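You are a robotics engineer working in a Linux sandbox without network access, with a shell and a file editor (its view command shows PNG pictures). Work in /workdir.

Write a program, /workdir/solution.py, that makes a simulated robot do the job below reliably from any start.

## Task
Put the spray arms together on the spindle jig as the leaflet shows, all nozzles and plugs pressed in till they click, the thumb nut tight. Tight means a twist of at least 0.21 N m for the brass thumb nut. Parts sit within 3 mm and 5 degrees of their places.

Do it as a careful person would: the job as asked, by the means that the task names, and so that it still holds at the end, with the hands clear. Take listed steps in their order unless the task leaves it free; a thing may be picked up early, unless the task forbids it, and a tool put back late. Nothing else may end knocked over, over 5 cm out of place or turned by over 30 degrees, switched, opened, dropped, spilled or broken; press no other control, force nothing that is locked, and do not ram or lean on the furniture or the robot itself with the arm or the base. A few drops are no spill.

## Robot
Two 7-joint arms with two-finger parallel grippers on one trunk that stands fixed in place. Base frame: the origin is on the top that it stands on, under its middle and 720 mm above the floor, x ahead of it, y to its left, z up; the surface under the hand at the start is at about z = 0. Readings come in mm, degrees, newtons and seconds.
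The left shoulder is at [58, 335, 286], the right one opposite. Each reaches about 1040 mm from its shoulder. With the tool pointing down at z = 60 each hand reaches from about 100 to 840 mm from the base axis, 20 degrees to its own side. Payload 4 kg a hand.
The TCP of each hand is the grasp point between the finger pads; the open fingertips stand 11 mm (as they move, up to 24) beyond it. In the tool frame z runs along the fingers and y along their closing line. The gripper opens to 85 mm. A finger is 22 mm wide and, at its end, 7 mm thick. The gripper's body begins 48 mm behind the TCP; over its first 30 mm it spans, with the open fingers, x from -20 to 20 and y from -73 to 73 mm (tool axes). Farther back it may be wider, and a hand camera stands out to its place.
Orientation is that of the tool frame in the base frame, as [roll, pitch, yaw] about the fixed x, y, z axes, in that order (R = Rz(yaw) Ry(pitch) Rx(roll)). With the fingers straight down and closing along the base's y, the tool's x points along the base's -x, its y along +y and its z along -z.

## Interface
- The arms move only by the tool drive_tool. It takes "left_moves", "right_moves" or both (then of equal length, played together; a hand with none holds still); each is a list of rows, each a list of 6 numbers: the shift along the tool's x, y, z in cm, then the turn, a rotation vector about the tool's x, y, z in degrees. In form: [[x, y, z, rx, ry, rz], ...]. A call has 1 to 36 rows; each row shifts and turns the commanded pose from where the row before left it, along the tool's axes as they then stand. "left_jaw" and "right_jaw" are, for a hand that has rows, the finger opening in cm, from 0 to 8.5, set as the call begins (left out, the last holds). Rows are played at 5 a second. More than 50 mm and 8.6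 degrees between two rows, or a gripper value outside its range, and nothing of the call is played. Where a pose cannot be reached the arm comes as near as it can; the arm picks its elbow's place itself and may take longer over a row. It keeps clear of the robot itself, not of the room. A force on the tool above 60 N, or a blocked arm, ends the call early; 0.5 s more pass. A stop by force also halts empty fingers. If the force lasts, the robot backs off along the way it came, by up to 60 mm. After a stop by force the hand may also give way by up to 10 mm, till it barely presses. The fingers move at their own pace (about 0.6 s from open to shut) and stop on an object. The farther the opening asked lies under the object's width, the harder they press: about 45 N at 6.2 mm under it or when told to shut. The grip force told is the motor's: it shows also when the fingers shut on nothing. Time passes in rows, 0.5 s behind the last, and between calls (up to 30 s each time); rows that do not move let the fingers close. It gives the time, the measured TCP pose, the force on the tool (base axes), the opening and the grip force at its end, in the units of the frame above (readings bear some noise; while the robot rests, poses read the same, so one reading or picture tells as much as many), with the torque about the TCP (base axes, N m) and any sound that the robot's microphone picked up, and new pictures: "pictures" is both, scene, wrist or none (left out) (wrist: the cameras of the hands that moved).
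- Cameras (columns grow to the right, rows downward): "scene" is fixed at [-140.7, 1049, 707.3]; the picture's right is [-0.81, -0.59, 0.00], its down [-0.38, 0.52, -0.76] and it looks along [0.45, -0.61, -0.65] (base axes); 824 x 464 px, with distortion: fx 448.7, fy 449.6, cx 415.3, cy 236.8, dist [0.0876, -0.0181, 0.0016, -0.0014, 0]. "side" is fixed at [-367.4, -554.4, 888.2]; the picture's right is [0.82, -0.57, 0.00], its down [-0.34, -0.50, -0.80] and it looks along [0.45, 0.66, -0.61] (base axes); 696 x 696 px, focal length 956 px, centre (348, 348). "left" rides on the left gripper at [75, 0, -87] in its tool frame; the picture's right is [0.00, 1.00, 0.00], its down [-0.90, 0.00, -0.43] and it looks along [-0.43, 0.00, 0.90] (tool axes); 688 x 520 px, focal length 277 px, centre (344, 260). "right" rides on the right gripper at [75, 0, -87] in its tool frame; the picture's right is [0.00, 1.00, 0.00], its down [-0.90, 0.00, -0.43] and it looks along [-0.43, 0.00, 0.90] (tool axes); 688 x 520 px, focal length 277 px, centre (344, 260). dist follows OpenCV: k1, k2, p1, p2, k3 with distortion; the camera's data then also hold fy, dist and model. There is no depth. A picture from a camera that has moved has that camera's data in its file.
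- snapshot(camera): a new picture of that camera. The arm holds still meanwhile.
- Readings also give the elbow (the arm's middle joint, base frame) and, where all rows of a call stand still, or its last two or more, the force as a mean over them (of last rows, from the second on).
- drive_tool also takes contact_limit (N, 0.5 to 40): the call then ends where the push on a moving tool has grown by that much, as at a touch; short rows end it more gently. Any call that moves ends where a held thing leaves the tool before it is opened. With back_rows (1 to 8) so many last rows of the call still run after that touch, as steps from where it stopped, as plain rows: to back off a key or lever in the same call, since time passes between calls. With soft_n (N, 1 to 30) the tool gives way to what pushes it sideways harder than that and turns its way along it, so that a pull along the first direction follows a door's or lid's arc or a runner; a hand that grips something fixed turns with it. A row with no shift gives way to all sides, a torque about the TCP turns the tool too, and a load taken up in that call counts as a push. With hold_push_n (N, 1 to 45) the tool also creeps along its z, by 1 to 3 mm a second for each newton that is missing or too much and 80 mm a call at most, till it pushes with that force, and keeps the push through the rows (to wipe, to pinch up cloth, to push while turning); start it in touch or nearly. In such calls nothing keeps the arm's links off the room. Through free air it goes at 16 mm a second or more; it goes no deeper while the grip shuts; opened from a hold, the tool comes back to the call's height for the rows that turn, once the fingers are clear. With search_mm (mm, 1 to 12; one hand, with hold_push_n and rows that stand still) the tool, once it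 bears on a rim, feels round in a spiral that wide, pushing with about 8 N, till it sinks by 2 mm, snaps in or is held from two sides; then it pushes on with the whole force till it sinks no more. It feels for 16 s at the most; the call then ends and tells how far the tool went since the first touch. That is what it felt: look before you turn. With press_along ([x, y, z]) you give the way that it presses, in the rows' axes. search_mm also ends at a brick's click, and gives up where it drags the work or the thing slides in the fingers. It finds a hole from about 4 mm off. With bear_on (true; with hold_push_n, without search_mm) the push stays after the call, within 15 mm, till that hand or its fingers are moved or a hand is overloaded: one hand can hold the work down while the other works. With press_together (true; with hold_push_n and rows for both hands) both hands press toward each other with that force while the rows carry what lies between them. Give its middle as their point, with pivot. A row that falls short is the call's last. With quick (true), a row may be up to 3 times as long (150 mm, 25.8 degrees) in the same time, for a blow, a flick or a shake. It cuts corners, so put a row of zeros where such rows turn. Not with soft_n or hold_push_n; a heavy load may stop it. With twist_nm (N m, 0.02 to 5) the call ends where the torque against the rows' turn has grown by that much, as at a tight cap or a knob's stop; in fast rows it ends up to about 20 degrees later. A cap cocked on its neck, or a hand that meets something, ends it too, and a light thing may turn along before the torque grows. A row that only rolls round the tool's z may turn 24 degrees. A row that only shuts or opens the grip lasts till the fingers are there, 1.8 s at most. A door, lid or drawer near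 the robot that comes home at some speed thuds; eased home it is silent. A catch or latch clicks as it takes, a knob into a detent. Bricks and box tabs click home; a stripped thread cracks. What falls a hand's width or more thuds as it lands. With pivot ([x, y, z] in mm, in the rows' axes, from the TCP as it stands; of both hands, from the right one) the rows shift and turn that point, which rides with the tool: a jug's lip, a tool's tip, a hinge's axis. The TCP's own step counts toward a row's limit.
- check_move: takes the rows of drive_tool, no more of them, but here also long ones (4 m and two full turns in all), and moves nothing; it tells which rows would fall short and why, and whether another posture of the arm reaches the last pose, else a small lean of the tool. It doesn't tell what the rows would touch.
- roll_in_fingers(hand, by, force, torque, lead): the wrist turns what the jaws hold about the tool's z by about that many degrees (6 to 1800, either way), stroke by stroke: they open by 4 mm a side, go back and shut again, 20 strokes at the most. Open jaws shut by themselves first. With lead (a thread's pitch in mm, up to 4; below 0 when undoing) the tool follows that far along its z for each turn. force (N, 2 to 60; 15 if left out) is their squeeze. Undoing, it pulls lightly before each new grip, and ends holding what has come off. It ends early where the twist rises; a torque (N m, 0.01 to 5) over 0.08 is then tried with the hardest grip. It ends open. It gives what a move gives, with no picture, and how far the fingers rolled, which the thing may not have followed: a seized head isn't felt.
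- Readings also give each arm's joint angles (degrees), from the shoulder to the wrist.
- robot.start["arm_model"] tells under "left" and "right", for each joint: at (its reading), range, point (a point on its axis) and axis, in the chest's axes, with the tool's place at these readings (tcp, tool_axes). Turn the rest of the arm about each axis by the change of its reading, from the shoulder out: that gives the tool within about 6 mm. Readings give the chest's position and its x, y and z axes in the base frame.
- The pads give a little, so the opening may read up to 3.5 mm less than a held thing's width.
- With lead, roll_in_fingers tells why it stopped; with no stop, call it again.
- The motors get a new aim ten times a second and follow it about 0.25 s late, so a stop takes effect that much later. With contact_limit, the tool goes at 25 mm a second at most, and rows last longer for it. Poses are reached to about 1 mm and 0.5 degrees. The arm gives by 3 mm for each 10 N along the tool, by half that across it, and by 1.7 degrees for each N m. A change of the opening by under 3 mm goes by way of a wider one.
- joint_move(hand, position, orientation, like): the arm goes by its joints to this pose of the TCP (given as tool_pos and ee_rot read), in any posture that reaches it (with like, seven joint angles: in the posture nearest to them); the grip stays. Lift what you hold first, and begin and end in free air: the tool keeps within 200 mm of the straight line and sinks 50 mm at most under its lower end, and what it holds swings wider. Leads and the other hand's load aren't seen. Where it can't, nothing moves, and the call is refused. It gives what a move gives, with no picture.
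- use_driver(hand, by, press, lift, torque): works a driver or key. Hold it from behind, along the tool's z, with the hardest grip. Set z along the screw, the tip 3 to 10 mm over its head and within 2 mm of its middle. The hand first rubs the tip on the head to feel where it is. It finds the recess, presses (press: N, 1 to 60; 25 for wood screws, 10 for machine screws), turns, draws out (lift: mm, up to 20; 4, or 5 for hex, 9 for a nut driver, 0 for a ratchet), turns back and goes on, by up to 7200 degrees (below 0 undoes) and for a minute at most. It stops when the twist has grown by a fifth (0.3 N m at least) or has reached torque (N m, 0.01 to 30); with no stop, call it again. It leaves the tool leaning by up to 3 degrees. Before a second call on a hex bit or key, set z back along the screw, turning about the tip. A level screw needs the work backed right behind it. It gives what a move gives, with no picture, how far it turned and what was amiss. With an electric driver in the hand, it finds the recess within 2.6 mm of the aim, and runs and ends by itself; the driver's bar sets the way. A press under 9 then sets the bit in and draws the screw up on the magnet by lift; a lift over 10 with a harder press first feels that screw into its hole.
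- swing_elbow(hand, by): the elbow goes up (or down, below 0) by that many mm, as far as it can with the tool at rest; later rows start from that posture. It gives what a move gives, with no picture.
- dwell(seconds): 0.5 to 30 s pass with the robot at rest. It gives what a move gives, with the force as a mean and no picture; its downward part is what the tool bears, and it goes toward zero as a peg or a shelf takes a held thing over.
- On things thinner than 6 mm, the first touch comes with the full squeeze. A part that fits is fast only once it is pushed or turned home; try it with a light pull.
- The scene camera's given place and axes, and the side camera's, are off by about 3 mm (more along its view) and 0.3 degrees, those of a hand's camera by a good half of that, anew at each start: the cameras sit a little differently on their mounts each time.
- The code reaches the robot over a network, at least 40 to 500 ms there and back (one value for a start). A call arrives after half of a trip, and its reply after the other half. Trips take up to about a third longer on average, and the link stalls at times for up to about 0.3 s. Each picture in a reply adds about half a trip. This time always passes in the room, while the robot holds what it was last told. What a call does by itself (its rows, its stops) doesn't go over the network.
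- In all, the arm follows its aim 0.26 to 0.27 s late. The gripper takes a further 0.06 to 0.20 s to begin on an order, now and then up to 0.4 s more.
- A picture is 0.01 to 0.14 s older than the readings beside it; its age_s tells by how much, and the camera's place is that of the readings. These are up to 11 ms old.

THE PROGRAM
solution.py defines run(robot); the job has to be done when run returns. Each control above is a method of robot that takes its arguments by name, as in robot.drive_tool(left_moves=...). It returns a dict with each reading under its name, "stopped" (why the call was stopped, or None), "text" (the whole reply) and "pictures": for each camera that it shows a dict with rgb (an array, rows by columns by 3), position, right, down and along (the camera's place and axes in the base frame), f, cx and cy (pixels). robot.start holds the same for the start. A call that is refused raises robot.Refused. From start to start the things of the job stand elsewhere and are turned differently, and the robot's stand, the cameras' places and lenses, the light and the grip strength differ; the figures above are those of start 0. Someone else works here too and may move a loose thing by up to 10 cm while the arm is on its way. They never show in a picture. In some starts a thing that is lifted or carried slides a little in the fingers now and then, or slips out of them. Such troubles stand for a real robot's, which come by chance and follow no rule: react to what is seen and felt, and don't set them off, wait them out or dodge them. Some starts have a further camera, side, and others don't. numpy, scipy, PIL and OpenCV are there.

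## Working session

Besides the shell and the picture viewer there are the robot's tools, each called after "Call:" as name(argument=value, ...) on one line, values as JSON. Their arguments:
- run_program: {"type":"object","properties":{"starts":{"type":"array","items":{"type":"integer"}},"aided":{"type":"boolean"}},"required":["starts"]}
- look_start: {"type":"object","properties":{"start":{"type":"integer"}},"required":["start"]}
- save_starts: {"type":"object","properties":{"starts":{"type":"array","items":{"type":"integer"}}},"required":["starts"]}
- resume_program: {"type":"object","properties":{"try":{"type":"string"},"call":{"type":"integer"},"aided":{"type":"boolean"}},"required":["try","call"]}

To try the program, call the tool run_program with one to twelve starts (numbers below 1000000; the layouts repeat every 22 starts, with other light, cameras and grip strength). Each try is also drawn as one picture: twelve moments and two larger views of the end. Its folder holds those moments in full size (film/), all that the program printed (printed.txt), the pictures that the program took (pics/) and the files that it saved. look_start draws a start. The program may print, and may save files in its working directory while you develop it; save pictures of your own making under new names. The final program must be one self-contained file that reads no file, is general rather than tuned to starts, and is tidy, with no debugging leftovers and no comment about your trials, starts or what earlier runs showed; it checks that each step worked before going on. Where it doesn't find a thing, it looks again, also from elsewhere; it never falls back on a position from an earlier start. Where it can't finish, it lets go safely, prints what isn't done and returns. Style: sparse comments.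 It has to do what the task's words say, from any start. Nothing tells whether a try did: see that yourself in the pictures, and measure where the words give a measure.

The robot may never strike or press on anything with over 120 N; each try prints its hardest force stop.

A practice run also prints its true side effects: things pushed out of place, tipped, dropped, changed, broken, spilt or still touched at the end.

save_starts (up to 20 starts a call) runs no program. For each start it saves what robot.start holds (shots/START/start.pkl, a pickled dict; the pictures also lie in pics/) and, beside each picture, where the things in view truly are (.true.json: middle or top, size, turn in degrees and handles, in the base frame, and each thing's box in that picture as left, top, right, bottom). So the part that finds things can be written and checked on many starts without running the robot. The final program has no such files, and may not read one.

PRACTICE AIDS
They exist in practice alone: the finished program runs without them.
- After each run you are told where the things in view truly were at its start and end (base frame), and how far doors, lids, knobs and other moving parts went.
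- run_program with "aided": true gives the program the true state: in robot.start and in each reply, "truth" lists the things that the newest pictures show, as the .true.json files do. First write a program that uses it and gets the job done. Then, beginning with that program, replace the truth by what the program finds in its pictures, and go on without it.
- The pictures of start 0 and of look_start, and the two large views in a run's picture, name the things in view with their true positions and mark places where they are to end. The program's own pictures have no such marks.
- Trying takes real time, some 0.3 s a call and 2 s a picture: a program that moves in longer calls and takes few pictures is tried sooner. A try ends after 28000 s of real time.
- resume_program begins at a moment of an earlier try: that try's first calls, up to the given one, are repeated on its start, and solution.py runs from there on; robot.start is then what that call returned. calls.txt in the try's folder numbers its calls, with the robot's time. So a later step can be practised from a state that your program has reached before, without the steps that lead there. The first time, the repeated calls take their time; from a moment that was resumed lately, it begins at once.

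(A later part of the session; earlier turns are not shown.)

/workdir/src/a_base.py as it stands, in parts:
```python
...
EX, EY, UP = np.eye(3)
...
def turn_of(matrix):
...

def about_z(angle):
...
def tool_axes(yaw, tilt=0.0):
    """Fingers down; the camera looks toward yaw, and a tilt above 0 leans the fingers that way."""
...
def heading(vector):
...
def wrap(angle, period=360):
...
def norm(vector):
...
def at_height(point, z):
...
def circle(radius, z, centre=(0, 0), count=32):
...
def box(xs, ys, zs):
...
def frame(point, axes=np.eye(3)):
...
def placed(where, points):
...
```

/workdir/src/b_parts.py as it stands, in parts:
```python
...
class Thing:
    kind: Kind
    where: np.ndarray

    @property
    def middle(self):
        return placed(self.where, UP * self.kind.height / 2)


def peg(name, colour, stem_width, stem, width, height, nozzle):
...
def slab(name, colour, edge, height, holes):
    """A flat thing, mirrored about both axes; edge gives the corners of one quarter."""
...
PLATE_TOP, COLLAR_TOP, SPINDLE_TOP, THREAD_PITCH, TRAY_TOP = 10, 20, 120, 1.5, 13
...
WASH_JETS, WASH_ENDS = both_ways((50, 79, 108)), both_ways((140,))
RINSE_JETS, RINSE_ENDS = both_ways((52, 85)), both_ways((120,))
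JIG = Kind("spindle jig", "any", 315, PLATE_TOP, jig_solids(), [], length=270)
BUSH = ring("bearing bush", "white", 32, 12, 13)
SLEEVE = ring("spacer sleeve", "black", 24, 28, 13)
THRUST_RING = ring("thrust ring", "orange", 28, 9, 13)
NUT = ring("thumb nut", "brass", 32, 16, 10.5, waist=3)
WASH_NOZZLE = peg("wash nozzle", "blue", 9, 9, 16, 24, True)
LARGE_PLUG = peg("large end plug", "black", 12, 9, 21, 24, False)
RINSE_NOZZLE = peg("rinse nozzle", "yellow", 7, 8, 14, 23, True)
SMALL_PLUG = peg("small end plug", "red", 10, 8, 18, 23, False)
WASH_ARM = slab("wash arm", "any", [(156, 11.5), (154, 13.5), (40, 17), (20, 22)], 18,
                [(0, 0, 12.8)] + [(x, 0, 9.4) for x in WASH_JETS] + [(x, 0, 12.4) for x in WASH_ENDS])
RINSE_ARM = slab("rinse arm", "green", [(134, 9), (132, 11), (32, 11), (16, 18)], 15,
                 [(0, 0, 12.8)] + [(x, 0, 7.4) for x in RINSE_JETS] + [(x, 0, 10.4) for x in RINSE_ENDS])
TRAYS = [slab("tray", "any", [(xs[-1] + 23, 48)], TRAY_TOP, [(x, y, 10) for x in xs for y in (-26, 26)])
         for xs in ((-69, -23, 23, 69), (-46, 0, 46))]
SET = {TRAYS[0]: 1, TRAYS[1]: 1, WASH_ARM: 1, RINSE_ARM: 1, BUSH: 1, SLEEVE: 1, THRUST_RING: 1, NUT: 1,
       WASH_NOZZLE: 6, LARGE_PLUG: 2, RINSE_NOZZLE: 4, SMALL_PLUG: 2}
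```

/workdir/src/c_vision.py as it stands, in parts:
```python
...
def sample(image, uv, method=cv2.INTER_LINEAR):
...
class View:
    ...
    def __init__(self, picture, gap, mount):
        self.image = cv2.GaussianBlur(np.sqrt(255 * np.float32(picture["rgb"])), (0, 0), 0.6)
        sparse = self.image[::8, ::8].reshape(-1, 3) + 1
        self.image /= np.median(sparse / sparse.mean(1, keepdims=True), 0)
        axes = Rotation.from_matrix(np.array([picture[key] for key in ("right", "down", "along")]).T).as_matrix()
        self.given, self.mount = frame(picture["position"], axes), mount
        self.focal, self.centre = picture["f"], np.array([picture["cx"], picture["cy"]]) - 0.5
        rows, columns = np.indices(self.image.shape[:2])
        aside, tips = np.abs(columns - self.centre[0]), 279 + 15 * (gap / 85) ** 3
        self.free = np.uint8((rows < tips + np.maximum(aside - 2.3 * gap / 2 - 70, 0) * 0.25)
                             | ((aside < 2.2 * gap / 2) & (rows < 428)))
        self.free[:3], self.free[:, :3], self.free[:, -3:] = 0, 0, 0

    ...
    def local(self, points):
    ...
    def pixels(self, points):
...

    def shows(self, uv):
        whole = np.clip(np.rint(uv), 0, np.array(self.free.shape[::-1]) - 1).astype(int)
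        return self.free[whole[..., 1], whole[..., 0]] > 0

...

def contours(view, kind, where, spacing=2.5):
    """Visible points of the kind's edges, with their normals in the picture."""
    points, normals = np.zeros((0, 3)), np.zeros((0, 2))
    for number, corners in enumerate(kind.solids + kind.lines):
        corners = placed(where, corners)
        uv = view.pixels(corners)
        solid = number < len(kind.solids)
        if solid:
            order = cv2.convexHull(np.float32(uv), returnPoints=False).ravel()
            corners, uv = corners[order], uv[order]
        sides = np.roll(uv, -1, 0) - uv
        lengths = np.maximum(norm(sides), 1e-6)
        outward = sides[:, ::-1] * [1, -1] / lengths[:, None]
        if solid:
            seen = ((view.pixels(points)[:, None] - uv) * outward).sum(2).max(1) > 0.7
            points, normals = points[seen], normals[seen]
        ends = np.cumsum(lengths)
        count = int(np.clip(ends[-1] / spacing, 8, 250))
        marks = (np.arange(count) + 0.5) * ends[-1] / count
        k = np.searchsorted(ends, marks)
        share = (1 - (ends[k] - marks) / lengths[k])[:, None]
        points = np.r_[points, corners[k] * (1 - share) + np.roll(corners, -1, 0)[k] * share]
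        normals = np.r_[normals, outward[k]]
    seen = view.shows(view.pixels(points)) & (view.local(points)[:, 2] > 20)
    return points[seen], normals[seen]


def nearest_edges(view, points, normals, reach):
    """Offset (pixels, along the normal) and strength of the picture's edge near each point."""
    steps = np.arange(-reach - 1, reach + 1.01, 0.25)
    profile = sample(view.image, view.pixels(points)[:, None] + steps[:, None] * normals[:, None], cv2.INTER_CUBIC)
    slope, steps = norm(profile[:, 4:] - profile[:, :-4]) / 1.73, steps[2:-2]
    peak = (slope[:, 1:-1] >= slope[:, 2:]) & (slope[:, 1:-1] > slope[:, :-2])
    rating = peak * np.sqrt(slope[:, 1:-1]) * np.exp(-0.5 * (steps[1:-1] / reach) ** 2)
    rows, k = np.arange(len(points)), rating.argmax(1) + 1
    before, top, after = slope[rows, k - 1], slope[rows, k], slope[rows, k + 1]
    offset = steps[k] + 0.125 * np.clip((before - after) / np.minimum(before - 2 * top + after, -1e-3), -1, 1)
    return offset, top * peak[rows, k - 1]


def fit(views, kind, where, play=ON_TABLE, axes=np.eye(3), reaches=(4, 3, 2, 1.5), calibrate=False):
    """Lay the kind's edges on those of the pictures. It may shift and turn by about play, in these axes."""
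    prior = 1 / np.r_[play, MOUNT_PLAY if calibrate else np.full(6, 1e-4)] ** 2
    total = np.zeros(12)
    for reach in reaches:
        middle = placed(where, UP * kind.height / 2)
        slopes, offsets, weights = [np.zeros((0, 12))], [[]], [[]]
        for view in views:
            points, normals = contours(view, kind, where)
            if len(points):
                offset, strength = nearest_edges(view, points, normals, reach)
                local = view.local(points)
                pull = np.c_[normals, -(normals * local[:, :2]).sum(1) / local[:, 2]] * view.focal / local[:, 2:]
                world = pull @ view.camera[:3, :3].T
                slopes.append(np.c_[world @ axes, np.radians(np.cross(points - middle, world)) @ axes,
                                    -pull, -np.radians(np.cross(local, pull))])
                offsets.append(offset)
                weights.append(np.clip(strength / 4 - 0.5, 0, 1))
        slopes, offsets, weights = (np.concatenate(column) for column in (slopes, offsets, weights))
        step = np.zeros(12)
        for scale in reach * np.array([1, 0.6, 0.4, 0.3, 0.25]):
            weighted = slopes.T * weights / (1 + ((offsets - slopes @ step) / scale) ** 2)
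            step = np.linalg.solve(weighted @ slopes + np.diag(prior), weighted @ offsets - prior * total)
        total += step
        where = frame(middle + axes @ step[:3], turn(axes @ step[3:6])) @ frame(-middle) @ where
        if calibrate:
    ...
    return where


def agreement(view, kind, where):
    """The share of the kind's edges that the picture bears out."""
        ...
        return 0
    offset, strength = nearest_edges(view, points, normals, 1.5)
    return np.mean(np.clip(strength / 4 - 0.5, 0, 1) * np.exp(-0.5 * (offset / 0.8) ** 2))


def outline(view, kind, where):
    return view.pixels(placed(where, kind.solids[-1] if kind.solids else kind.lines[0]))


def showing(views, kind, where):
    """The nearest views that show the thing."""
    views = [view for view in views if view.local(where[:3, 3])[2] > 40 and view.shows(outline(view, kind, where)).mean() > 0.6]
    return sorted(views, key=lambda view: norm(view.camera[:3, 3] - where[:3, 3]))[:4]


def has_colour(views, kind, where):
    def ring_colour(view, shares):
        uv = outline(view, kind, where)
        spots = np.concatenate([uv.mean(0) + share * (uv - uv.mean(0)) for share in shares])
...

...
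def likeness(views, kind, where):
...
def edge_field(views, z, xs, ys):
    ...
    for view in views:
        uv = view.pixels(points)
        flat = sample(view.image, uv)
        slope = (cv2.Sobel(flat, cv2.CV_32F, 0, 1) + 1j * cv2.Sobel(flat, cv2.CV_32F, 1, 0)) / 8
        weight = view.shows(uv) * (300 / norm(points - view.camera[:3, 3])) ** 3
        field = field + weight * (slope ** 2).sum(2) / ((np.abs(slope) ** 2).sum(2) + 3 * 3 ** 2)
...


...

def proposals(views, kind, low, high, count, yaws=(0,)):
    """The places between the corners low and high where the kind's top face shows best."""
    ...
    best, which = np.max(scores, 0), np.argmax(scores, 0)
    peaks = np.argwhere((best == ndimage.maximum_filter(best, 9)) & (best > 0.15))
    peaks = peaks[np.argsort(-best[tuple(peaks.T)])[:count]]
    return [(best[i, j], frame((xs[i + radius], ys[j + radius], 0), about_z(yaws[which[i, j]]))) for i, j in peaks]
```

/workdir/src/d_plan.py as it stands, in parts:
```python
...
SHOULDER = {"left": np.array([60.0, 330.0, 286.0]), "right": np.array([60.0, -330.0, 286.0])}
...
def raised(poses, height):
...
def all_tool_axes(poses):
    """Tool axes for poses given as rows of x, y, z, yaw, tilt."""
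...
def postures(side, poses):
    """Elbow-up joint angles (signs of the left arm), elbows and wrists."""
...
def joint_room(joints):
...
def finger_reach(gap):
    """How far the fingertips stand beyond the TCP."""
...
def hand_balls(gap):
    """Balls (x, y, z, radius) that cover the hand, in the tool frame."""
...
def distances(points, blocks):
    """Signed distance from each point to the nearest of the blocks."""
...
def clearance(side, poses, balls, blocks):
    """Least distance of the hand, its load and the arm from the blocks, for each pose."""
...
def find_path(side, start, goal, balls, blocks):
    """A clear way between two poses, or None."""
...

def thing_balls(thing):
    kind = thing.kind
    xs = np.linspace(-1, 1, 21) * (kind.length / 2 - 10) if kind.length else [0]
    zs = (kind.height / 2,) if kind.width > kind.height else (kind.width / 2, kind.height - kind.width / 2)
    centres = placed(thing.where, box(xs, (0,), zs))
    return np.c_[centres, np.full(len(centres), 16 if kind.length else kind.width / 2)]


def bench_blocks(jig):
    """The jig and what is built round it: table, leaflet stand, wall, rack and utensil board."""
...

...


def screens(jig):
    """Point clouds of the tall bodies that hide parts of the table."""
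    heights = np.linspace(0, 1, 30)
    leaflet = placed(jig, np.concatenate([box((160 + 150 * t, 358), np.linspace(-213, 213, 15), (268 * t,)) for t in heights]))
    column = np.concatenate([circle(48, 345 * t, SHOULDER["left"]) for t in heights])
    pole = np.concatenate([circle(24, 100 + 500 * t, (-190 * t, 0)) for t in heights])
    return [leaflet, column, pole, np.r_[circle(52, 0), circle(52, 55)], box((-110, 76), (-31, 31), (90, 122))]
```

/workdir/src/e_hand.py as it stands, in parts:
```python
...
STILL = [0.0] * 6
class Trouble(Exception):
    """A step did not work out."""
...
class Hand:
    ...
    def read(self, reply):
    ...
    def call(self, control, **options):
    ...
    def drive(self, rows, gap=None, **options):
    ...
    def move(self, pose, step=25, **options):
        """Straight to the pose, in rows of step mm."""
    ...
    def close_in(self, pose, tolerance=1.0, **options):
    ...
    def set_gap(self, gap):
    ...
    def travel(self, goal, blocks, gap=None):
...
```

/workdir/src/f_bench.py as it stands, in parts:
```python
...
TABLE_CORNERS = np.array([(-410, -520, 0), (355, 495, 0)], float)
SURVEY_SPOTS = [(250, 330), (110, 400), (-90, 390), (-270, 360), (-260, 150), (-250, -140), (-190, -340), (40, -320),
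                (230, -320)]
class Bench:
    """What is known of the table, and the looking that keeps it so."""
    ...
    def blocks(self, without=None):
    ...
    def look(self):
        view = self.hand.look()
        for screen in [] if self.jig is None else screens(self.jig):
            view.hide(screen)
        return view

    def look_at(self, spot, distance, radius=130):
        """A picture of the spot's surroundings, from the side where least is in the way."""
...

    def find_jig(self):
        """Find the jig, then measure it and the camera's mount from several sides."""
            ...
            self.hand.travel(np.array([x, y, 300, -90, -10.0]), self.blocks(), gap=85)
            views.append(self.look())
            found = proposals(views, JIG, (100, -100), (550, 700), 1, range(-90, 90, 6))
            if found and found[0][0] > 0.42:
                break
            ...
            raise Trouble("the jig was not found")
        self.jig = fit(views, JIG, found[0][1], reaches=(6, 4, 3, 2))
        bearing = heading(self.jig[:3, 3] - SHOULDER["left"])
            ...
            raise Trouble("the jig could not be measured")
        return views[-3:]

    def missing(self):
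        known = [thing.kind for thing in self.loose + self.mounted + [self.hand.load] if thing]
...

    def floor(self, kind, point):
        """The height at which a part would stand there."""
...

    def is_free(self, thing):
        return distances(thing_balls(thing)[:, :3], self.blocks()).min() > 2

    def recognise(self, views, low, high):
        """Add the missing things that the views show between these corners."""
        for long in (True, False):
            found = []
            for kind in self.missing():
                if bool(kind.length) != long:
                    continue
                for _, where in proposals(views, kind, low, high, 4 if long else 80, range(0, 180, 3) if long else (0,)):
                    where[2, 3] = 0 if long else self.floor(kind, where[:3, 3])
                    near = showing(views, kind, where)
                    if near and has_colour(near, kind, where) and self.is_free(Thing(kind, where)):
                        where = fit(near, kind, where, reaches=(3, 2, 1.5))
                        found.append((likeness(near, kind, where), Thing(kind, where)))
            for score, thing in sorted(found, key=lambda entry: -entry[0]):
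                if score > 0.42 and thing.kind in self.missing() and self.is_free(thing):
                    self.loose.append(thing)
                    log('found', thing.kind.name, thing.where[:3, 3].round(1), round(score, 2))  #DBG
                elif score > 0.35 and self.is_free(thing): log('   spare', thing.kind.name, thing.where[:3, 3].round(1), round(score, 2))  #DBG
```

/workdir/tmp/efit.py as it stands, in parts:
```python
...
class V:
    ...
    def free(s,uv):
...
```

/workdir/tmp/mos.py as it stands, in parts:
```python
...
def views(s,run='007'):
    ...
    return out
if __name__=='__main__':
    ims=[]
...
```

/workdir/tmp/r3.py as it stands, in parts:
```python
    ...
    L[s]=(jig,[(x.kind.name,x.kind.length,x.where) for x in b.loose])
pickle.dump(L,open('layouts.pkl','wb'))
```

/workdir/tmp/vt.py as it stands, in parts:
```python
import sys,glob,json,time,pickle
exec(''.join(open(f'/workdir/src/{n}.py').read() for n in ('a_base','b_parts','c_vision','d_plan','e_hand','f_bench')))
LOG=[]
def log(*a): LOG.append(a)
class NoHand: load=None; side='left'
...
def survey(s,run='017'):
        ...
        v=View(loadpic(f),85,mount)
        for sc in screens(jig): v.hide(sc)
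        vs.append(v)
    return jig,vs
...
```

View /workdir/tmp/a.png

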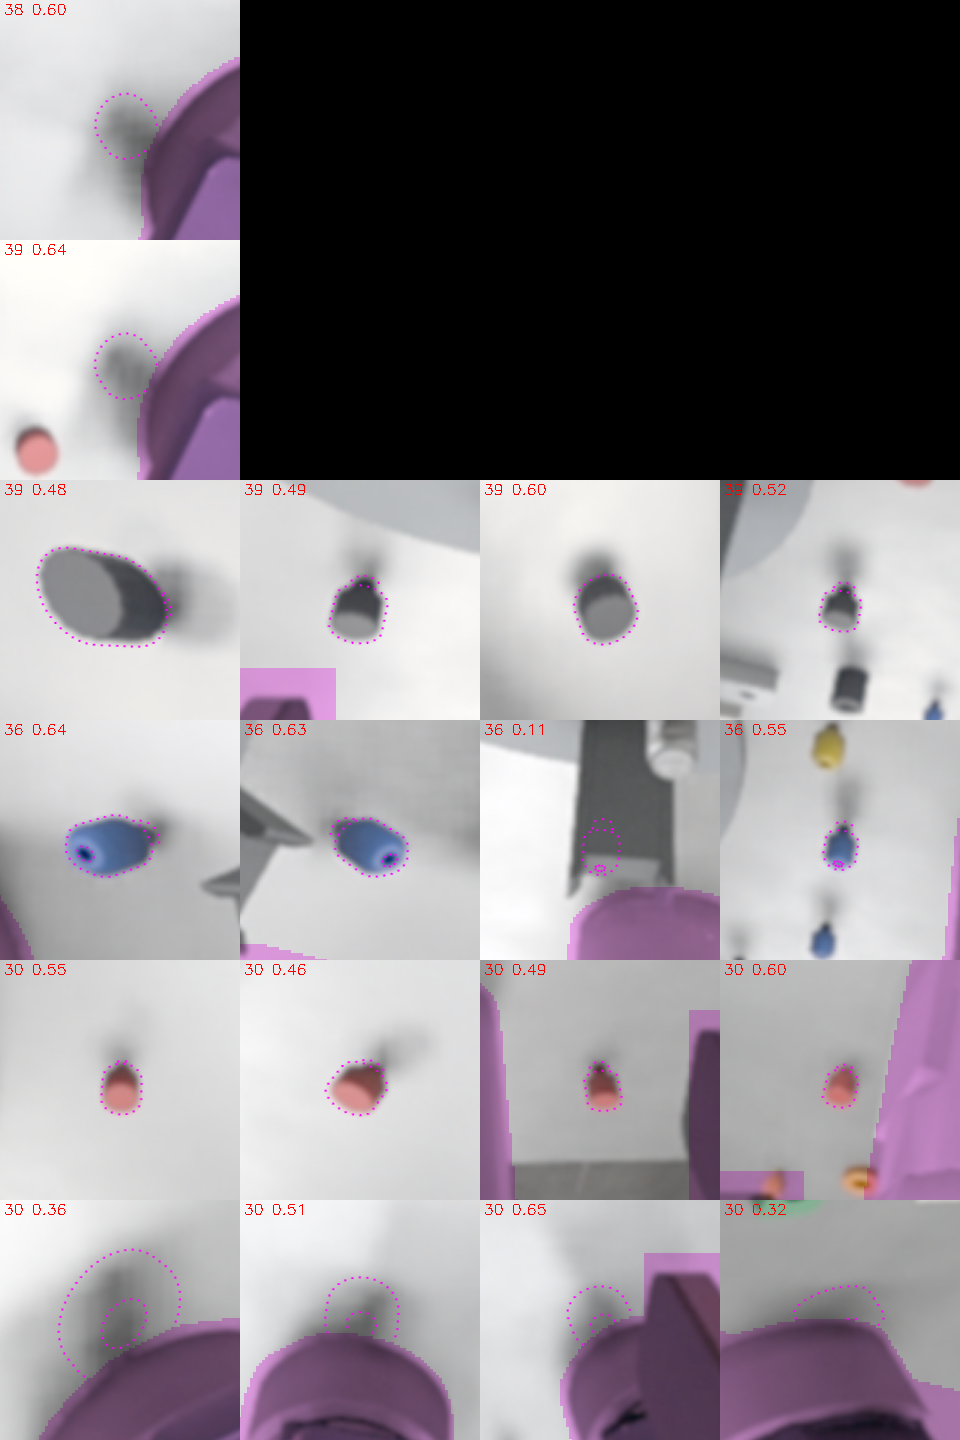

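```bash
cd /workdir && python - <<'E'
p='src/c_vision.py'
s=open(p).read()
a=s.index('        self.free = np.uint8(');b=s.index('    @property\n    def camera')
s=s[:a]+'''        free = (rows < tips + np.maximum(aside - 2.3 * gap / 2 - 70, 0) * 0.25) | ((aside < 2.2 * gap / 2) & (rows < 428))
        self.sight = np.pad(np.float32(3000 * free[3:, 3:-3]), ((3, 0), (3, 3)))

'''+s[b:]
a=s.index('    def shows(self');b=s.index('def contours')
s=s[:a]+'''    def shows(self, points):
        depth = self.local(points)[..., 2]
        whole = np.clip(np.rint(self.pixels(points)), 0, np.array(self.sight.shape[::-1]) - 1).astype(int)
        return (depth > 20) & (depth < self.sight[whole[..., 1], whole[..., 0]])

    def hide(self, bodies):
        """Leave out what lies behind these convex bodies, each given by its corners."""
        drawn = np.full_like(self.sight, 3000)
        for points in sorted(bodies, key=lambda points: -self.local(points.mean(0))[2]):
            ahead = points[self.local(points)[:, 2] > 15]
            if len(ahead) > 2:
                cv2.fillConvexPoly(drawn, cv2.convexHull(np.int32(self.pixels(ahead))), self.local(ahead.mean(0))[2])
        self.sight = np.minimum(self.sight, drawn)


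'''+s[b:]
s=s.replace("    seen = view.shows(view.pixels(points)) & (view.local(points)[:, 2] > 20)\n","    seen = view.shows(points)\n")
a=s.index('def nearest_edges');b=s.index('def fit(')
s=s[:a]+'''def nearest_edges(view, points, normals, reach):
    """Offset (pixels, along the normal) of the picture's sharp edge near each point, and its weight."""
    steps = np.arange(-reach - 3, reach + 3.01, 0.25)
    profile = sample(view.image, view.pixels(points)[:, None] + steps[:, None] * normals[:, None], cv2.INTER_CUBIC)
    slope = norm(profile[:, 4:] - profile[:, :-4]) / 1.73
    slope, steps = (slope - ndimage.grey_opening(slope, (1, 19)))[:, 8:-8], steps[10:-10]
    peak = (slope[:, 1:-1] >= slope[:, 2:]) & (slope[:, 1:-1] > slope[:, :-2])
    rating = peak * np.sqrt(slope[:, 1:-1]) * np.exp(-0.5 * (steps[1:-1] / reach) ** 2)
    rows, k = np.arange(len(points)), rating.argmax(1) + 1
    before, top, after = slope[rows, k - 1], slope[rows, k], slope[rows, k + 1]
    offset = steps[k] + 0.125 * np.clip((before - after) / np.minimum(before - 2 * top + after, -1e-3), -1, 1)
    return offset, np.clip(top / 4 - 0.4, 0, 1) * peak[rows, k - 1]


'''+s[b:]
s=s.replace('''                offset, strength = nearest_edges(view, points, normals, reach)''','''                offset, weight = nearest_edges(view, points, normals, reach)''').replace("weights.append(np.clip(strength / 4 - 0.5, 0, 1))","weights.append(weight)")
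s=s.replace('''    offset, strength = nearest_edges(view, points, normals, 1.5)
    return np.mean(np.clip(strength / 4 - 0.5, 0, 1) * np.exp(-0.5 * (offset / 0.8) ** 2))''','''    offset, weight = nearest_edges(view, points, normals, 1.5)
    bloom = np.clip(np.median(offset), -0.5, 0.2)
    return np.mean(weight * np.exp(-0.5 * ((offset - bloom) / 0.7) ** 2))''')
s=s.replace('''def outline(view, kind, where):
    return view.pixels(placed(where, kind.solids[-1] if kind.solids else kind.lines[0]))''','''def outline(kind, where):
    return placed(where, kind.solids[-1] if kind.solids else kind.lines[0])''')
s=s.replace("if view.local(where[:3, 3])[2] > 40 and view.shows(outline(view, kind, where)).mean() > 0.6]","if view.shows(outline(kind, where)).mean() > 0.65]")
s=s.replace("uv = outline(view, kind, where)","uv = view.pixels(outline(kind, where))")
s=s.replace('''        uv = view.pixels(points)
        flat = sample(view.image, uv)''','''        flat = sample(view.image, view.pixels(points))''').replace("weight = view.shows(uv) *","weight = view.shows(points) *")
open(p,'w').write(s)

p='src/d_plan.py'
s=open(p).read()
a=s.index('def screens')
s=s[:a]+'''def screens(jig):
    """The tall bodies that hide parts of the table, in convex pieces."""
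    heights = np.linspace(0, 1, 16)
    leaflet = [placed(jig, box((160 + 150 * t, 358), (-213, 0, 213), (268 * t,))) for t in heights]
    column = [circle(48, 345 * t, SHOULDER["left"]) for t in heights]
    pole = [circle(24, 100 + 500 * t, (-190 * t, 0)) for t in heights]
    pieces = [np.r_[a, b] for layers in (leaflet, column, pole) for a, b in zip(layers, layers[1:])]
    pieces += [placed(jig, solid) for solid in JIG.solids[2:]]
    return pieces + [np.r_[circle(52, 0), circle(52, 55)], box((-110, 76), (-31, 31), (90, 122))]
'''
open(p,'w').write(s)

p='src/f_bench.py'
s=open(p).read()
s=s.replace('''        for screen in [] if self.jig is None else screens(self.jig):
            view.hide(screen)
''','''        view.hide(screens(self.jig))
''')
a=s.index('    def find_jig');b=s.index('    def missing')
body=s[a:b].replace("views.append(self.look())","views.append(self.hand.look())").replace("        return views[-3:]\n","        for view in views:\n            view.hide(screens(self.jig))\n        return views[-3:]\n")
s=s[:a]+body+s[b:]
a=s.index('    def floor');
s=s[:a]+'''    def is_free(self, thing):
        return distances(thing_balls(thing)[:, :3], self.blocks()).min() > 2

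    def candidates(self, views, kind, low, high):
        if kind.length:
            return proposals(views, kind, low, high, 4, range(0, 180, 3))
        holes = [placed(tray.where, line.mean(0)) for tray in self.loose if tray.kind in TRAYS for line in tray.kind.lines[1:]]
        return proposals(views, kind, low, high, 80) + [frame(hole - kind.stem * UP) for hole in holes if kind.stem]

    def recognise(self, views, low, high):
        """Add the missing things that the views show between these corners, the long ones first."""
        for long in (True, False):
            found = []
            for kind in [kind for kind in self.missing() if bool(kind.length) == long]:
                for where in self.candidates(views, kind, low, high):
                    near = showing(views, kind, where)
                    if near and has_colour(near, kind, where) and self.is_free(Thing(kind, where)):
                        where = fit(near, kind, where, reaches=(3, 2, 1.5))
                        found.append((likeness(near, kind, where), Thing(kind, where)))
            for score, thing in sorted(found, key=lambda entry: -entry[0]):
                if score > (0.3 if long else 0.42) and thing.kind in self.missing() and self.is_free(thing):
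                    self.loose.append(thing)
                    log('found', thing.kind.name, thing.where[:3, 3].round(1), round(score, 2))  #DBG
                elif score > 0.28 and self.is_free(thing): log('   spare', thing.kind.name, thing.where[:3, 3].round(1), round(score, 2))  #DBG
'''
s=s.replace('''            found = proposals(views, JIG, (100, -100), (550, 700), 1, range(-90, 90, 6))
            if found and found[0][0] > 0.42:''','''            found = proposals(views, JIG, (100, -100), (550, 700), 1, range(-90, 90, 6), least=0.42)
            if found:''').replace("found[0][1], reaches","found[0], reaches")
open(p,'w').write(s)
p='src/c_vision.py'
s=open(p).read()
s=s.replace("count, yaws=(0,)):","count, yaws=(0,), least=0.15):").replace("(best > 0.15)","(best > least)")
s=s.replace("return [(best[i, j], frame((xs[i + radius], ys[j + radius], 0), about_z(yaws[which[i, j]]))) for i, j in peaks]","return [frame((xs[i + radius], ys[j + radius], 0), about_z(yaws[which[i, j]])) for i, j in peaks]")
open(p,'w').write(s)
p='src/b_parts.py'
s=open(p).read()
s=s.replace('slab("tray", "any"','slab("tray", "white"')
open(p,'w').write(s)
p='tmp/vt.py'
s=open(p).read()
s=s.replace("        for sc in screens(jig): v.hide(sc)\n","        v.hide(screens(jig))\n")
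open(p,'w').write(s)
E
cd tmp && python r3.py
```

```text
30 20 missing [] bad []
    low [('tray', 0.59)] spare []
32 19 missing [] bad []
    low [] spare []
34 20 missing ['rinse nozzle'] bad []
    low [] spare [('spacer sleeve', array([602.6, 862.7,   0. ]), np.float64(0.3))]
35 18 missing [] bad []
    low [] spare []
36 18 missing [] bad []
    low [('thumb nut', 0.61)] spare []
37 17 missing [] bad []
    low [] spare []
38 16 missing [] bad []
    low [('wash arm', 0.59), ('wash nozzle', 0.61)] spare []
39 16 missing [] bad []
    low [('rinse nozzle', 0.61), ('rinse nozzle', 0.6)] spare []
40 16 missing [] bad []
    low [('tray', 0.38)] spare []
41 16 missing [] bad []
    low [] spare []
42 17 missing [] bad []
    low [] spare [('large end plug', array([68.5, -0.6,  0. ]), np.float64(0.45))]
43 18 missing ['wash nozzle'] bad [('wash nozzle', [247.0, 706.0, 16.0], np.float64(63.6))]
    low [] spare []
```

```bash
cd /workdir && python - <<'E'
p='src/d_plan.py'
s=open(p).read()
a=s.index('def thing_balls');b=s.index('def bench_blocks')
s=s[:a]+'''def thing_balls(thing):
    kind = thing.kind
    xs = np.linspace(-1, 1, 21) * (kind.length / 2 - 10) if kind.length else [0]
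    centres = placed(thing.where, box(xs, (0,), (kind.height / 2,)))
    return np.c_[centres, np.full(len(centres), 16)]


'''+s[b:]
open(p,'w').write(s)
E
cd tmp && python r3.py
```

```text
30 16 missing [] bad []
    low [('tray', 0.59)] spare []
32 18 missing [] bad []
    low [] spare []
34 20 missing [] bad []
    low [] spare [('spacer sleeve', array([602.6, 862.7,   0. ]), np.float64(0.3))]
35 19 missing [] bad []
    low [] spare []
36 18 missing [] bad []
    low [('thumb nut', 0.61)] spare []
37 19 missing [] bad []
    low [] spare []
38 20 missing [] bad []
    low [('wash arm', 0.59), ('wash nozzle', 0.61)] spare []
39 19 missing [] bad []
    low [('rinse nozzle', 0.61), ('rinse nozzle', 0.6)] spare []
40 18 missing [] bad []
    low [('tray', 0.38)] spare []
41 18 missing [] bad []
    low [] spare []
42 19 missing [] bad []
    low [] spare [('large end plug', array([68.5, -0.6,  0. ]), np.float64(0.45))]
43 19 missing [] bad []
    low [] spare []
```

```bash
cd /workdir
cat >> src/f_bench.py <<'E'

    def survey(self, views=()):
        views = list(views) + [self.look_at(placed(self.jig, np.array([x, y, 0.0])), 370) for x, y in SURVEY_SPOTS]
        self.loose = []
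        self.recognise(views, *placed(self.jig, TABLE_CORNERS)[:, :2])

    def search_near(self, spot):
        views, spot = [], at_height(spot, 0)
        for distance in (310, 260, 350):
            views.append(self.look_at(spot, distance))
            self.recognise(views, spot[:2] - 150, spot[:2] + 150)
            if set(self.missing()) <= set(TRAYS):
                break

    def confirm(self, target):
        """Measure a thing from close by, and see that it and its neighbours are where they were."""
        views, gone = [self.look()], []
        for thing in self.loose:
            near = norm(thing.middle - target.middle) < 100 and not thing.kind.length
            if thing is target or near and showing(views, thing.kind, thing.where):
                rivals = [kind for kind in SET if kind.colour == thing.kind.colour and kind not in TRAYS]
                fits = {kind: fit(views, kind, thing.where, reaches=(5, 3, 2, 1.5)) for kind in rivals}
                scores = {kind: likeness(views, kind, where) for kind, where in fits.items()}
                log('   confirm' if thing is target else '   beside', thing.kind.name, (fits[thing.kind] - thing.where)[:2, 3], np.array(list(scores.values())))  #DBG
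                if scores[thing.kind] < max(0.3, max(scores.values()) - 0.08):
                    gone.append(thing)
                elif thing is target:
                    thing.where = fits[thing.kind]
        self.loose = [thing for thing in self.loose if thing not in gone]
        if gone:
            self.search_near(gone[0].middle)
        return not gone
E
cat > src/g_job.py <<'E'


# ---------------------------------------------------------------- choosing a grip

HOVER, OPENING, AT_EASE = 45, 11, 7
FINGERTIPS = {BUSH: 1.5, WASH_ARM: 3, SLEEVE: 13, RINSE_ARM: 3, THRUST_RING: 1.5, NUT: 4.5}
HOLDS = [(tilt, share * min(6, 0.24 * abs(tilt))) for tilt in (0, 10, -10, 20, -20, 30, -30, 40, -40, 46, -50, -60)
         for share in ((1, 0.3) if abs(tilt) > 25 else (1,))]


def hold(kind, tilt, offset):
    """An upright part in the tool frame, its axis offset from the pads' middle toward their lower corner."""
    axes = tool_axes(0, tilt).T
    up = axes[:, 2]
    height = FINGERTIPS.get(kind, kind.stem + 2) + (11 - offset) * abs(up[0]) - 5 * up[2]
    return Thing(kind, frame([offset * np.sign(tilt), 0, finger_reach(kind.width) - 5] - height * up, axes))


def poses_for(load, where, yaws=None):
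    """Poses that have the load upright at that place."""
    if yaws is None:
        yaws = heading(where[:, 0]) + np.arange(0, 360, 180 if load.kind.length else 10)
    up = load.where[:3, 2]
    poses = box((0,), yaws, (heading((-up[2], -up[0])),))[:, [0, 0, 0, 1, 2]]
    poses[:, :3] = where[:3, 3] - all_tool_axes(poses) @ load.where[:3, 3]
    return poses


def ease(poses, width, lift, blocks):
    """The room that the hand has on its way down to each pose; the fingertips may come close to what is below them."""
    balls = np.r_[hand_balls(width + OPENING), [ball for ball in hand_balls(width) if not ball[3]]]
    level = poses[0, 2] + (balls[:, :3] @ tool_axes(*poses[0, 3:])[2]).min()
    tall = [b for b in blocks if b[2] + np.abs(b[12:15]) @ b[3:6] > level - 1]
    room = np.minimum(AT_EASE, clearance("left", poses, balls[balls[:, 3] > 0], blocks))
    for height in np.linspace(0, lift, 4):
        room = np.minimum(room, joint_room(postures("left", raised(poses, height))[0]) * 2 + 3)
        hopeful = room > -3
        if hopeful.any():
            room[hopeful] = np.minimum(room[hopeful], clearance("left", raised(poses[hopeful], height), balls, tall))
    return room


# ---------------------------------------------------------------- the job

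STEPS = [BUSH, WASH_ARM, WASH_NOZZLE, LARGE_PLUG, SLEEVE, RINSE_ARM, RINSE_NOZZLE, SMALL_PLUG, THRUST_RING, NUT]
HOLES = {WASH_NOZZLE: (WASH_ARM, WASH_JETS), LARGE_PLUG: (WASH_ARM, WASH_ENDS),
         RINSE_NOZZLE: (RINSE_ARM, RINSE_JETS), SMALL_PLUG: (RINSE_ARM, RINSE_ENDS)}
PARKED = np.array([390, -520, 330, -150, 0.0])
NUT_START, NUT_TORQUE = 110.7, 0.3


def from_column(point):
    return norm((point - SHOULDER["left"])[:2])


class Job:
    def __init__(self, robot):
        self.hand, self.other = Hand(robot, "left"), Hand(robot, "right")
        self.bench = Bench(self.hand)

    def mounted(self, kind):
        return [thing for thing in self.bench.mounted if thing.kind is kind]

    def seats(self, kind):
        """The free places for a part of this kind."""
        if kind in HOLES:
            arm, spans = self.mounted(HOLES[kind][0])[0], HOLES[kind][1]
            seats = [arm.where @ frame((x, 0, arm.kind.height - kind.stem)) for x in spans]
            seats = [seat for seat in seats if all(norm((seat - peg.where)[:2, 3]) > 10 for peg in self.mounted(kind))]
            return sorted(seats, key=lambda seat: from_column(seat[:3, 3]))
        height = COLLAR_TOP + sum(thing.kind.height for thing in self.bench.mounted if thing.kind not in HOLES)
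        return [self.bench.jig @ frame(UP * (NUT_START if kind is NUT else height), about_z(90 * (kind is WASH_ARM)))]

    def lift(self, kind, seat):
        return 24 if kind in HOLES else SPINDLE_TOP + 14 - seat[2, 3]

    def easiest(self, load, where, lift, without=None):
        poses = poses_for(load, where)
        room = ease(poses, load.kind.width, lift, self.bench.blocks(without))
        joints = postures("left", np.r_[[self.hand.pose], poses])[0]
        effort = np.abs(joints[1:] - joints[0]).max(1) - 3 * np.minimum(joint_room(joints[1:]), 25)
        best = (room - 0.002 * effort).argmax()
        return room[best], poses[best]

    def best_seat(self, load, seats):
        best = (-np.inf, None, None)
        for seat in seats:
            room, pose = self.easiest(load, seat, self.lift(load.kind, seat))
            best = max(best, (room, pose, seat), key=lambda option: option[0])
            if room >= AT_EASE:
                break
        return best

    def plan(self, things, seats):
        """The part to take next, the way to hold it and the pose for that."""
        best = (-np.inf,)
        for thing in sorted(things, key=lambda thing: from_column(thing.middle)):
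            for tilt, offset in HOLDS:
                handicap = 0.04 * abs(tilt) + 0.2 * (min(6, 0.24 * abs(tilt)) - offset)
                if best[0] < AT_EASE - handicap:
                    load = hold(thing.kind, tilt, offset)
                    room, pose = self.easiest(load, thing.where, HOVER, thing)
                    if room - handicap > best[0]:
                        room = min(room, self.best_seat(load, seats)[0])
                        best = max(best, (room - handicap, room, thing, load, pose), key=lambda option: option[0])
            if best[1] > 3:
                break
        log('plan', best[2].kind.name, best[2].where[:3, 3], 'room', round(best[1], 1), best[4], 'offset', best[3].where[:3, 3])  #DBG
        if best[1] < 0.5:
            raise Trouble(f"there is no room to handle the {things[0].kind.name}")
        return best[2:]

    def pick(self, kind):
        hand, bench = self.hand, self.bench
        if not any(thing.kind is kind for thing in bench.loose):
            bench.survey()
        things = [thing for thing in bench.loose if thing.kind is kind]
        if not things:
            raise Trouble(f"the {kind.name} was not found")
        thing, load, pose = self.plan(things, self.seats(kind))
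        hand.travel(raised(pose, HOVER), bench.blocks(), gap=kind.width + OPENING)
        if not bench.confirm(thing):
            raise Trouble(f"the {kind.name} was not where it had been seen")
        pose = poses_for(load, thing.where, [pose[3] + wrap(heading(thing.where[:, 0]) - pose[3], 180) * bool(kind.length)])[0]
        hand.move(raised(pose, thing.kind.height - 2), step=10)
        hand.move(raised(pose, 5), step=5, contact_limit=5)
        if not hand.stopped:
            hand.move(pose, step=3, contact_limit=5)
        if hand.point[2] < pose[2] + 2:
            hand.set_gap(kind.width - 12)
        bench.loose.remove(thing)
        if not -4 < hand.gap - kind.width < 2:
            hand.set_gap(kind.width + OPENING)
            hand.move(raised(pose, HOVER))
            bench.search_near(thing.middle)
            raise Trouble(f"the {kind.name} could not be gripped")
        where = np.linalg.inv(hand.where) @ thing.where
        log('   held', where[:3, 3] - load.where[:3, 3])  #DBG
        hand.load = Thing(kind, frame(where[:3, 3] * [1, 0, 1], load.where[:3, :3]))
        hand.move(raised(pose, HOVER), step=12)

    def measure_load(self):
        hand = self.hand
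        views, kind, where = [hand.look()], hand.load.kind, hand.where @ hand.load.where
        found = fit(views, kind, where, [2, 1, 2, 1e-3, 10, 1e-3], hand.axes, (6, 4, 3, 2, 1.5))
        change = np.linalg.inv(hand.where) @ found
        log('   load', kind.name, Thing(kind, change).middle - hand.load.middle, turn_of(change[:3, :3] @ hand.load.where[:3, :3].T)[1].round(1), np.array([agreement(views[0], kind, w) for w in (where, found)]))  #DBG

    def press(self, force, search):
        down = self.hand.axes.T @ -UP
        self.hand.drive([STILL] * 4, hold_push_n=force, search_mm=search, press_along=down.tolist())

    def slide_on(self, pose, lift):
        hand = self.hand
        hand.move(raised(pose, lift - 11), step=5)
        for _ in range(4):
            hand.move(raised(pose, min(5, hand.point[2] - pose[2] - 1)), step=4, contact_limit=5)
            if not hand.stopped:
                hand.move(raised(pose, -3), step=1.5, contact_limit=4)
            if hand.point[2] < pose[2] + 1.5:
                return
            self.press(9, 4)
            pose[:2] = hand.point[:2]
        raise Trouble(f"the {hand.load.kind.name} does not go down the spindle")

    def click_in(self, pose):
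        hand, kind = self.hand, self.hand.load.kind
        hand.move(raised(pose, kind.stem + 5), step=5)
        hand.sounds = ""
        hand.move(raised(pose, 1), step=1.5, contact_limit=3)
        self.press(20, 5)
        if not hand.sounds or hand.point[2] > pose[2] + 2:
            raise Trouble(f"a {kind.name} did not click in")

    def put(self):
        hand, bench, kind = self.hand, self.bench, self.hand.load.kind
        room, pose, seat = self.best_seat(hand.load, self.seats(kind))
        lift = self.lift(kind, seat)
        log('put', kind.name, seat[:3, 3], 'room', round(room, 1), pose)  #DBG
        hand.travel(raised(pose, lift), bench.blocks())
        self.measure_load()
        if kind in HOLES:
            self.click_in(pose)
        else:
            self.slide_on(pose, lift)
        log('   seated', (hand.where @ hand.load.where)[:3, 3] - seat[:3, 3])  #DBG
        hand.load, thing = None, Thing(kind, seat)
        hand.set_gap(kind.width + OPENING - 2)
        hand.move(raised(hand.pose, max(lift, 35)), step=12)
        bench.mounted.append(thing)
        self.inspect(thing)

    def inspect(self, thing):
        views = [self.hand.look()]
        found = fit(views, thing.kind, thing.where, [0.5, 0.5, 5, 1e-3, 1e-3, 1], reaches=(5, 3, 2, 1.5))
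        log('   inspect', thing.kind.name, (found - thing.where)[:3, 3], round(likeness(views, thing.kind, found), 2))  #DBG
        arm = self.mounted(HOLES[thing.kind][0])[0] if thing.kind in HOLES else thing
        if arm.kind.length:
            nominal = self.bench.jig @ frame(UP * arm.where[2, 3], about_z(90 * (arm.kind is WASH_ARM)))
            arm.where = fit(views, arm.kind, nominal, [0.1, 0.1, 1e-3, 1e-3, 1e-3, 0.4], reaches=(3, 2, 1.5))
            log('   arm', (arm.where - nominal)[:2, 3], round(heading(arm.where[:, 0]) - heading(nominal[:, 0]), 2), round(agreement(views[0], arm.kind, arm.where), 2))  #DBG

    def tighten(self):
        hand, nut = self.hand, self.mounted(NUT)[0]
        pose = poses_for(hold(NUT, 0, 0), nut.where, [heading(nut.middle - SHOULDER["left"]) - 100])[0]
        hand.travel(raised(pose, 30), self.bench.blocks(), gap=NUT.width + 12)
        hand.move(raised(pose, 12), step=6)
        hand.close_in(pose, step=4, contact_limit=5)
        for _ in range(10):
            reply = hand.call("roll_in_fingers", hand="left", by=540, force=20, torque=NUT_TORQUE, lead=THREAD_PITCH)
            if "torque" in (hand.stopped or "") and abs(reply["fingers rolled"]) < 10:
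                break
        hand.move(raised(hand.pose, 60))

    def fit_part(self, kind):
        for attempt in range(5):
            try:
                if not self.hand.load:
                    self.pick(kind)
                return self.put()
            except Dropped as trouble:
                log('TROUBLE', trouble); print(trouble)  #DBG
                self.hand.load = None
                self.hand.look()  #DBG
                self.bench.search_near(self.hand.point)
            except Trouble as trouble:
                log('TROUBLE', trouble); print(trouble)  #DBG
                if self.hand.load:
                    self.hand.move(raised(self.hand.pose, 15))
        raise Trouble(f"the {kind.name} could not be fitted")

    def run(self):
        bench = self.bench
        self.other.travel(PARKED, bench.blocks() + self.hand.blocks())
        bench.parked = self.other.blocks()
        bench.survey(bench.find_jig())
        for kind in STEPS:
            while len(self.mounted(kind)) < SET[kind]:
                self.fit_part(kind)
        self.tighten()


def run(robot):
    job = Job(robot)
    try:
        job.run()
        print("The spray arms are assembled and the thumb nut is tight.")
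    except (Trouble, robot.Refused) as trouble:
        print(f"Not done: {trouble}")
E
cd tmp && sed -i "s/'e_hand','f_bench')/'e_hand','f_bench','g_job')/" vt.py && cat > p1.py <<'E'
from vt import *
L=pickle.load(open('layouts.pkl','rb'))
def kind_of(n,l): return [k for k in SET if k.name==n and k.length==l][0]
def dry(jig,things,paths=True):
    j=Job.__new__(Job);j.hand=NoHand();j.hand.pose=np.array([400,50,270,-210,-12.]);b=j.bench=Bench(j.hand);b.jig=jig;b.loose=things
    out=[]
    for kind in STEPS:
        for _ in range(SET[kind]):
            ts=[t for t in b.loose if t.kind is kind]
            if not ts:
                b.mounted.append(Thing(kind,j.seats(kind)[0]));continue
            LOG.clear()
            try: thing,load,pose=j.plan(ts,j.seats(kind))
            except Trouble as e:
                out.append(f'!!{kind.name} {LOG[-1][2].round()} r{LOG[-1][4]}');b.loose.remove(ts[0]);b.mounted.append(Thing(kind,j.seats(kind)[0]));continue
            room=LOG[-1][4];note=''
            if paths and find_path('left',j.hand.pose,raised(pose,HOVER),hand_balls(kind.width+OPENING),b.blocks()) is None: note+=' NOPATH1'
            j.hand.pose=raised(pose,HOVER);b.loose.remove(thing)
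            r2,p2,seat=j.best_seat(load,j.seats(kind));lift=j.lift(kind,seat)
            if paths and find_path('left',j.hand.pose,raised(p2,lift),np.r_[hand_balls(kind.width),thing_balls(load)],b.blocks()) is None: note+=' NOPATH2'
            j.hand.pose=raised(p2,max(lift,35));b.mounted.append(Thing(kind,seat))
            if room<6 or pose[4] or note: out.append(f'{kind.name.replace(" ","")[:7]} t{pose[4]:.0f} r{room:.0f}{note}')
    return out
if __name__=='__main__':
  for s,(jig,ts) in L.items():
    t0=time.time();o=dry(jig,[Thing(kind_of(n,l),w) for n,l,w in ts]);print(s,round(time.time()-t0),'; '.join(o),flush=True)
E
python p1.py
```

```text
30 12 bearing t40 r7; washarm t40 r7; washnoz t10 r7; washnoz t10 r7; washnoz t10 r7; spacers t-10 r6; rinsear t10 r7; rinseno t40 r7; rinseno t10 r7; smallen t30 r7 NOPATH1 NOPATH2; thrustr t40 r7
32 5 bearing t40 r7; washarm t40 r7; washnoz t20 r7; washnoz t10 r7; largeen t10 r7; rinsear t40 r7; rinseno t30 r7; rinseno t46 r2; smallen t10 r7; smallen t20 r7
34 5 bearing t40 r7; washarm t40 r7; washnoz t30 r7; !!rinse arm [320. 170.  -0.] r-0.5; rinseno t10 r7; smallen t10 r7; smallen t20 r7
35 5 bearing t40 r7; washarm t40 r7; washnoz t40 r7; washnoz t30 r7; rinsear t40 r5; rinseno t10 r7; rinseno t10 r7; rinseno t46 r7; smallen t20 r7; smallen t10 r7
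36 3 bearing t40 r7; washarm t40 r7; washnoz t40 r7; washnoz t20 r7; washnoz t10 r7; rinseno t30 r7; rinseno t10 r7; smallen t20 r7
37 5 bearing t40 r7; washarm t40 r7; washnoz t30 r7; largeen t10 r7; rinseno t20 r7; rinseno t10 r7; smallen t46 r7
38 4 bearing t40 r7; washarm t40 r7; washnoz t20 r7; rinsear t40 r7; rinseno t30 r7; rinseno t30 r7; rinseno t10 r7; rinseno t30 r7; smallen t46 r4
39 4 bearing t40 r7; washarm t40 r7; washnoz t10 r7; largeen t20 r7; spacers t10 r6; rinseno t30 r7; rinseno t20 r7; rinseno t10 r7; smallen t40 r7; smallen t46 r5
40 8 bearing t40 r7; washarm t40 r7; washnoz t10 r7; washnoz t10 r7; washnoz t40 r7; spacers t20 r6; !!rinse arm [288. 116.  -0.] r-1.7; rinseno t30 r7; rinseno t10 r7; smallen t10 r7; smallen t30 r7; thumbnu t30 r7
41 5 bearing t40 r7; washarm t40 r7; washnoz t20 r7; rinsear t40 r7; rinseno t40 r7; rinseno t10 r7; smallen t30 r7; thrustr t46 r7
42 8 bearing t40 r7; washarm t40 r7; washnoz t10 r7; washnoz t10 r7; washnoz t10 r7; largeen t10 r7; !!rinse arm [295. 219.  -0.] r-3.9; rinseno t40 r7; rinseno t46 r4 NOPATH2; smallen t30 r7
43 14 bearing t40 r7; washarm t40 r7; washnoz t30 r7; washnoz t20 r7; washnoz t10 r7; washnoz t10 r7; spacers t-10 r6; rinsear t10 r7; rinseno t30 r7; rinseno t30 r7; rinseno t20 r7; smallen t40 r7; smallen t20 r7 NOPATH1 NOPATH2; thumbnu t30 r7
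```

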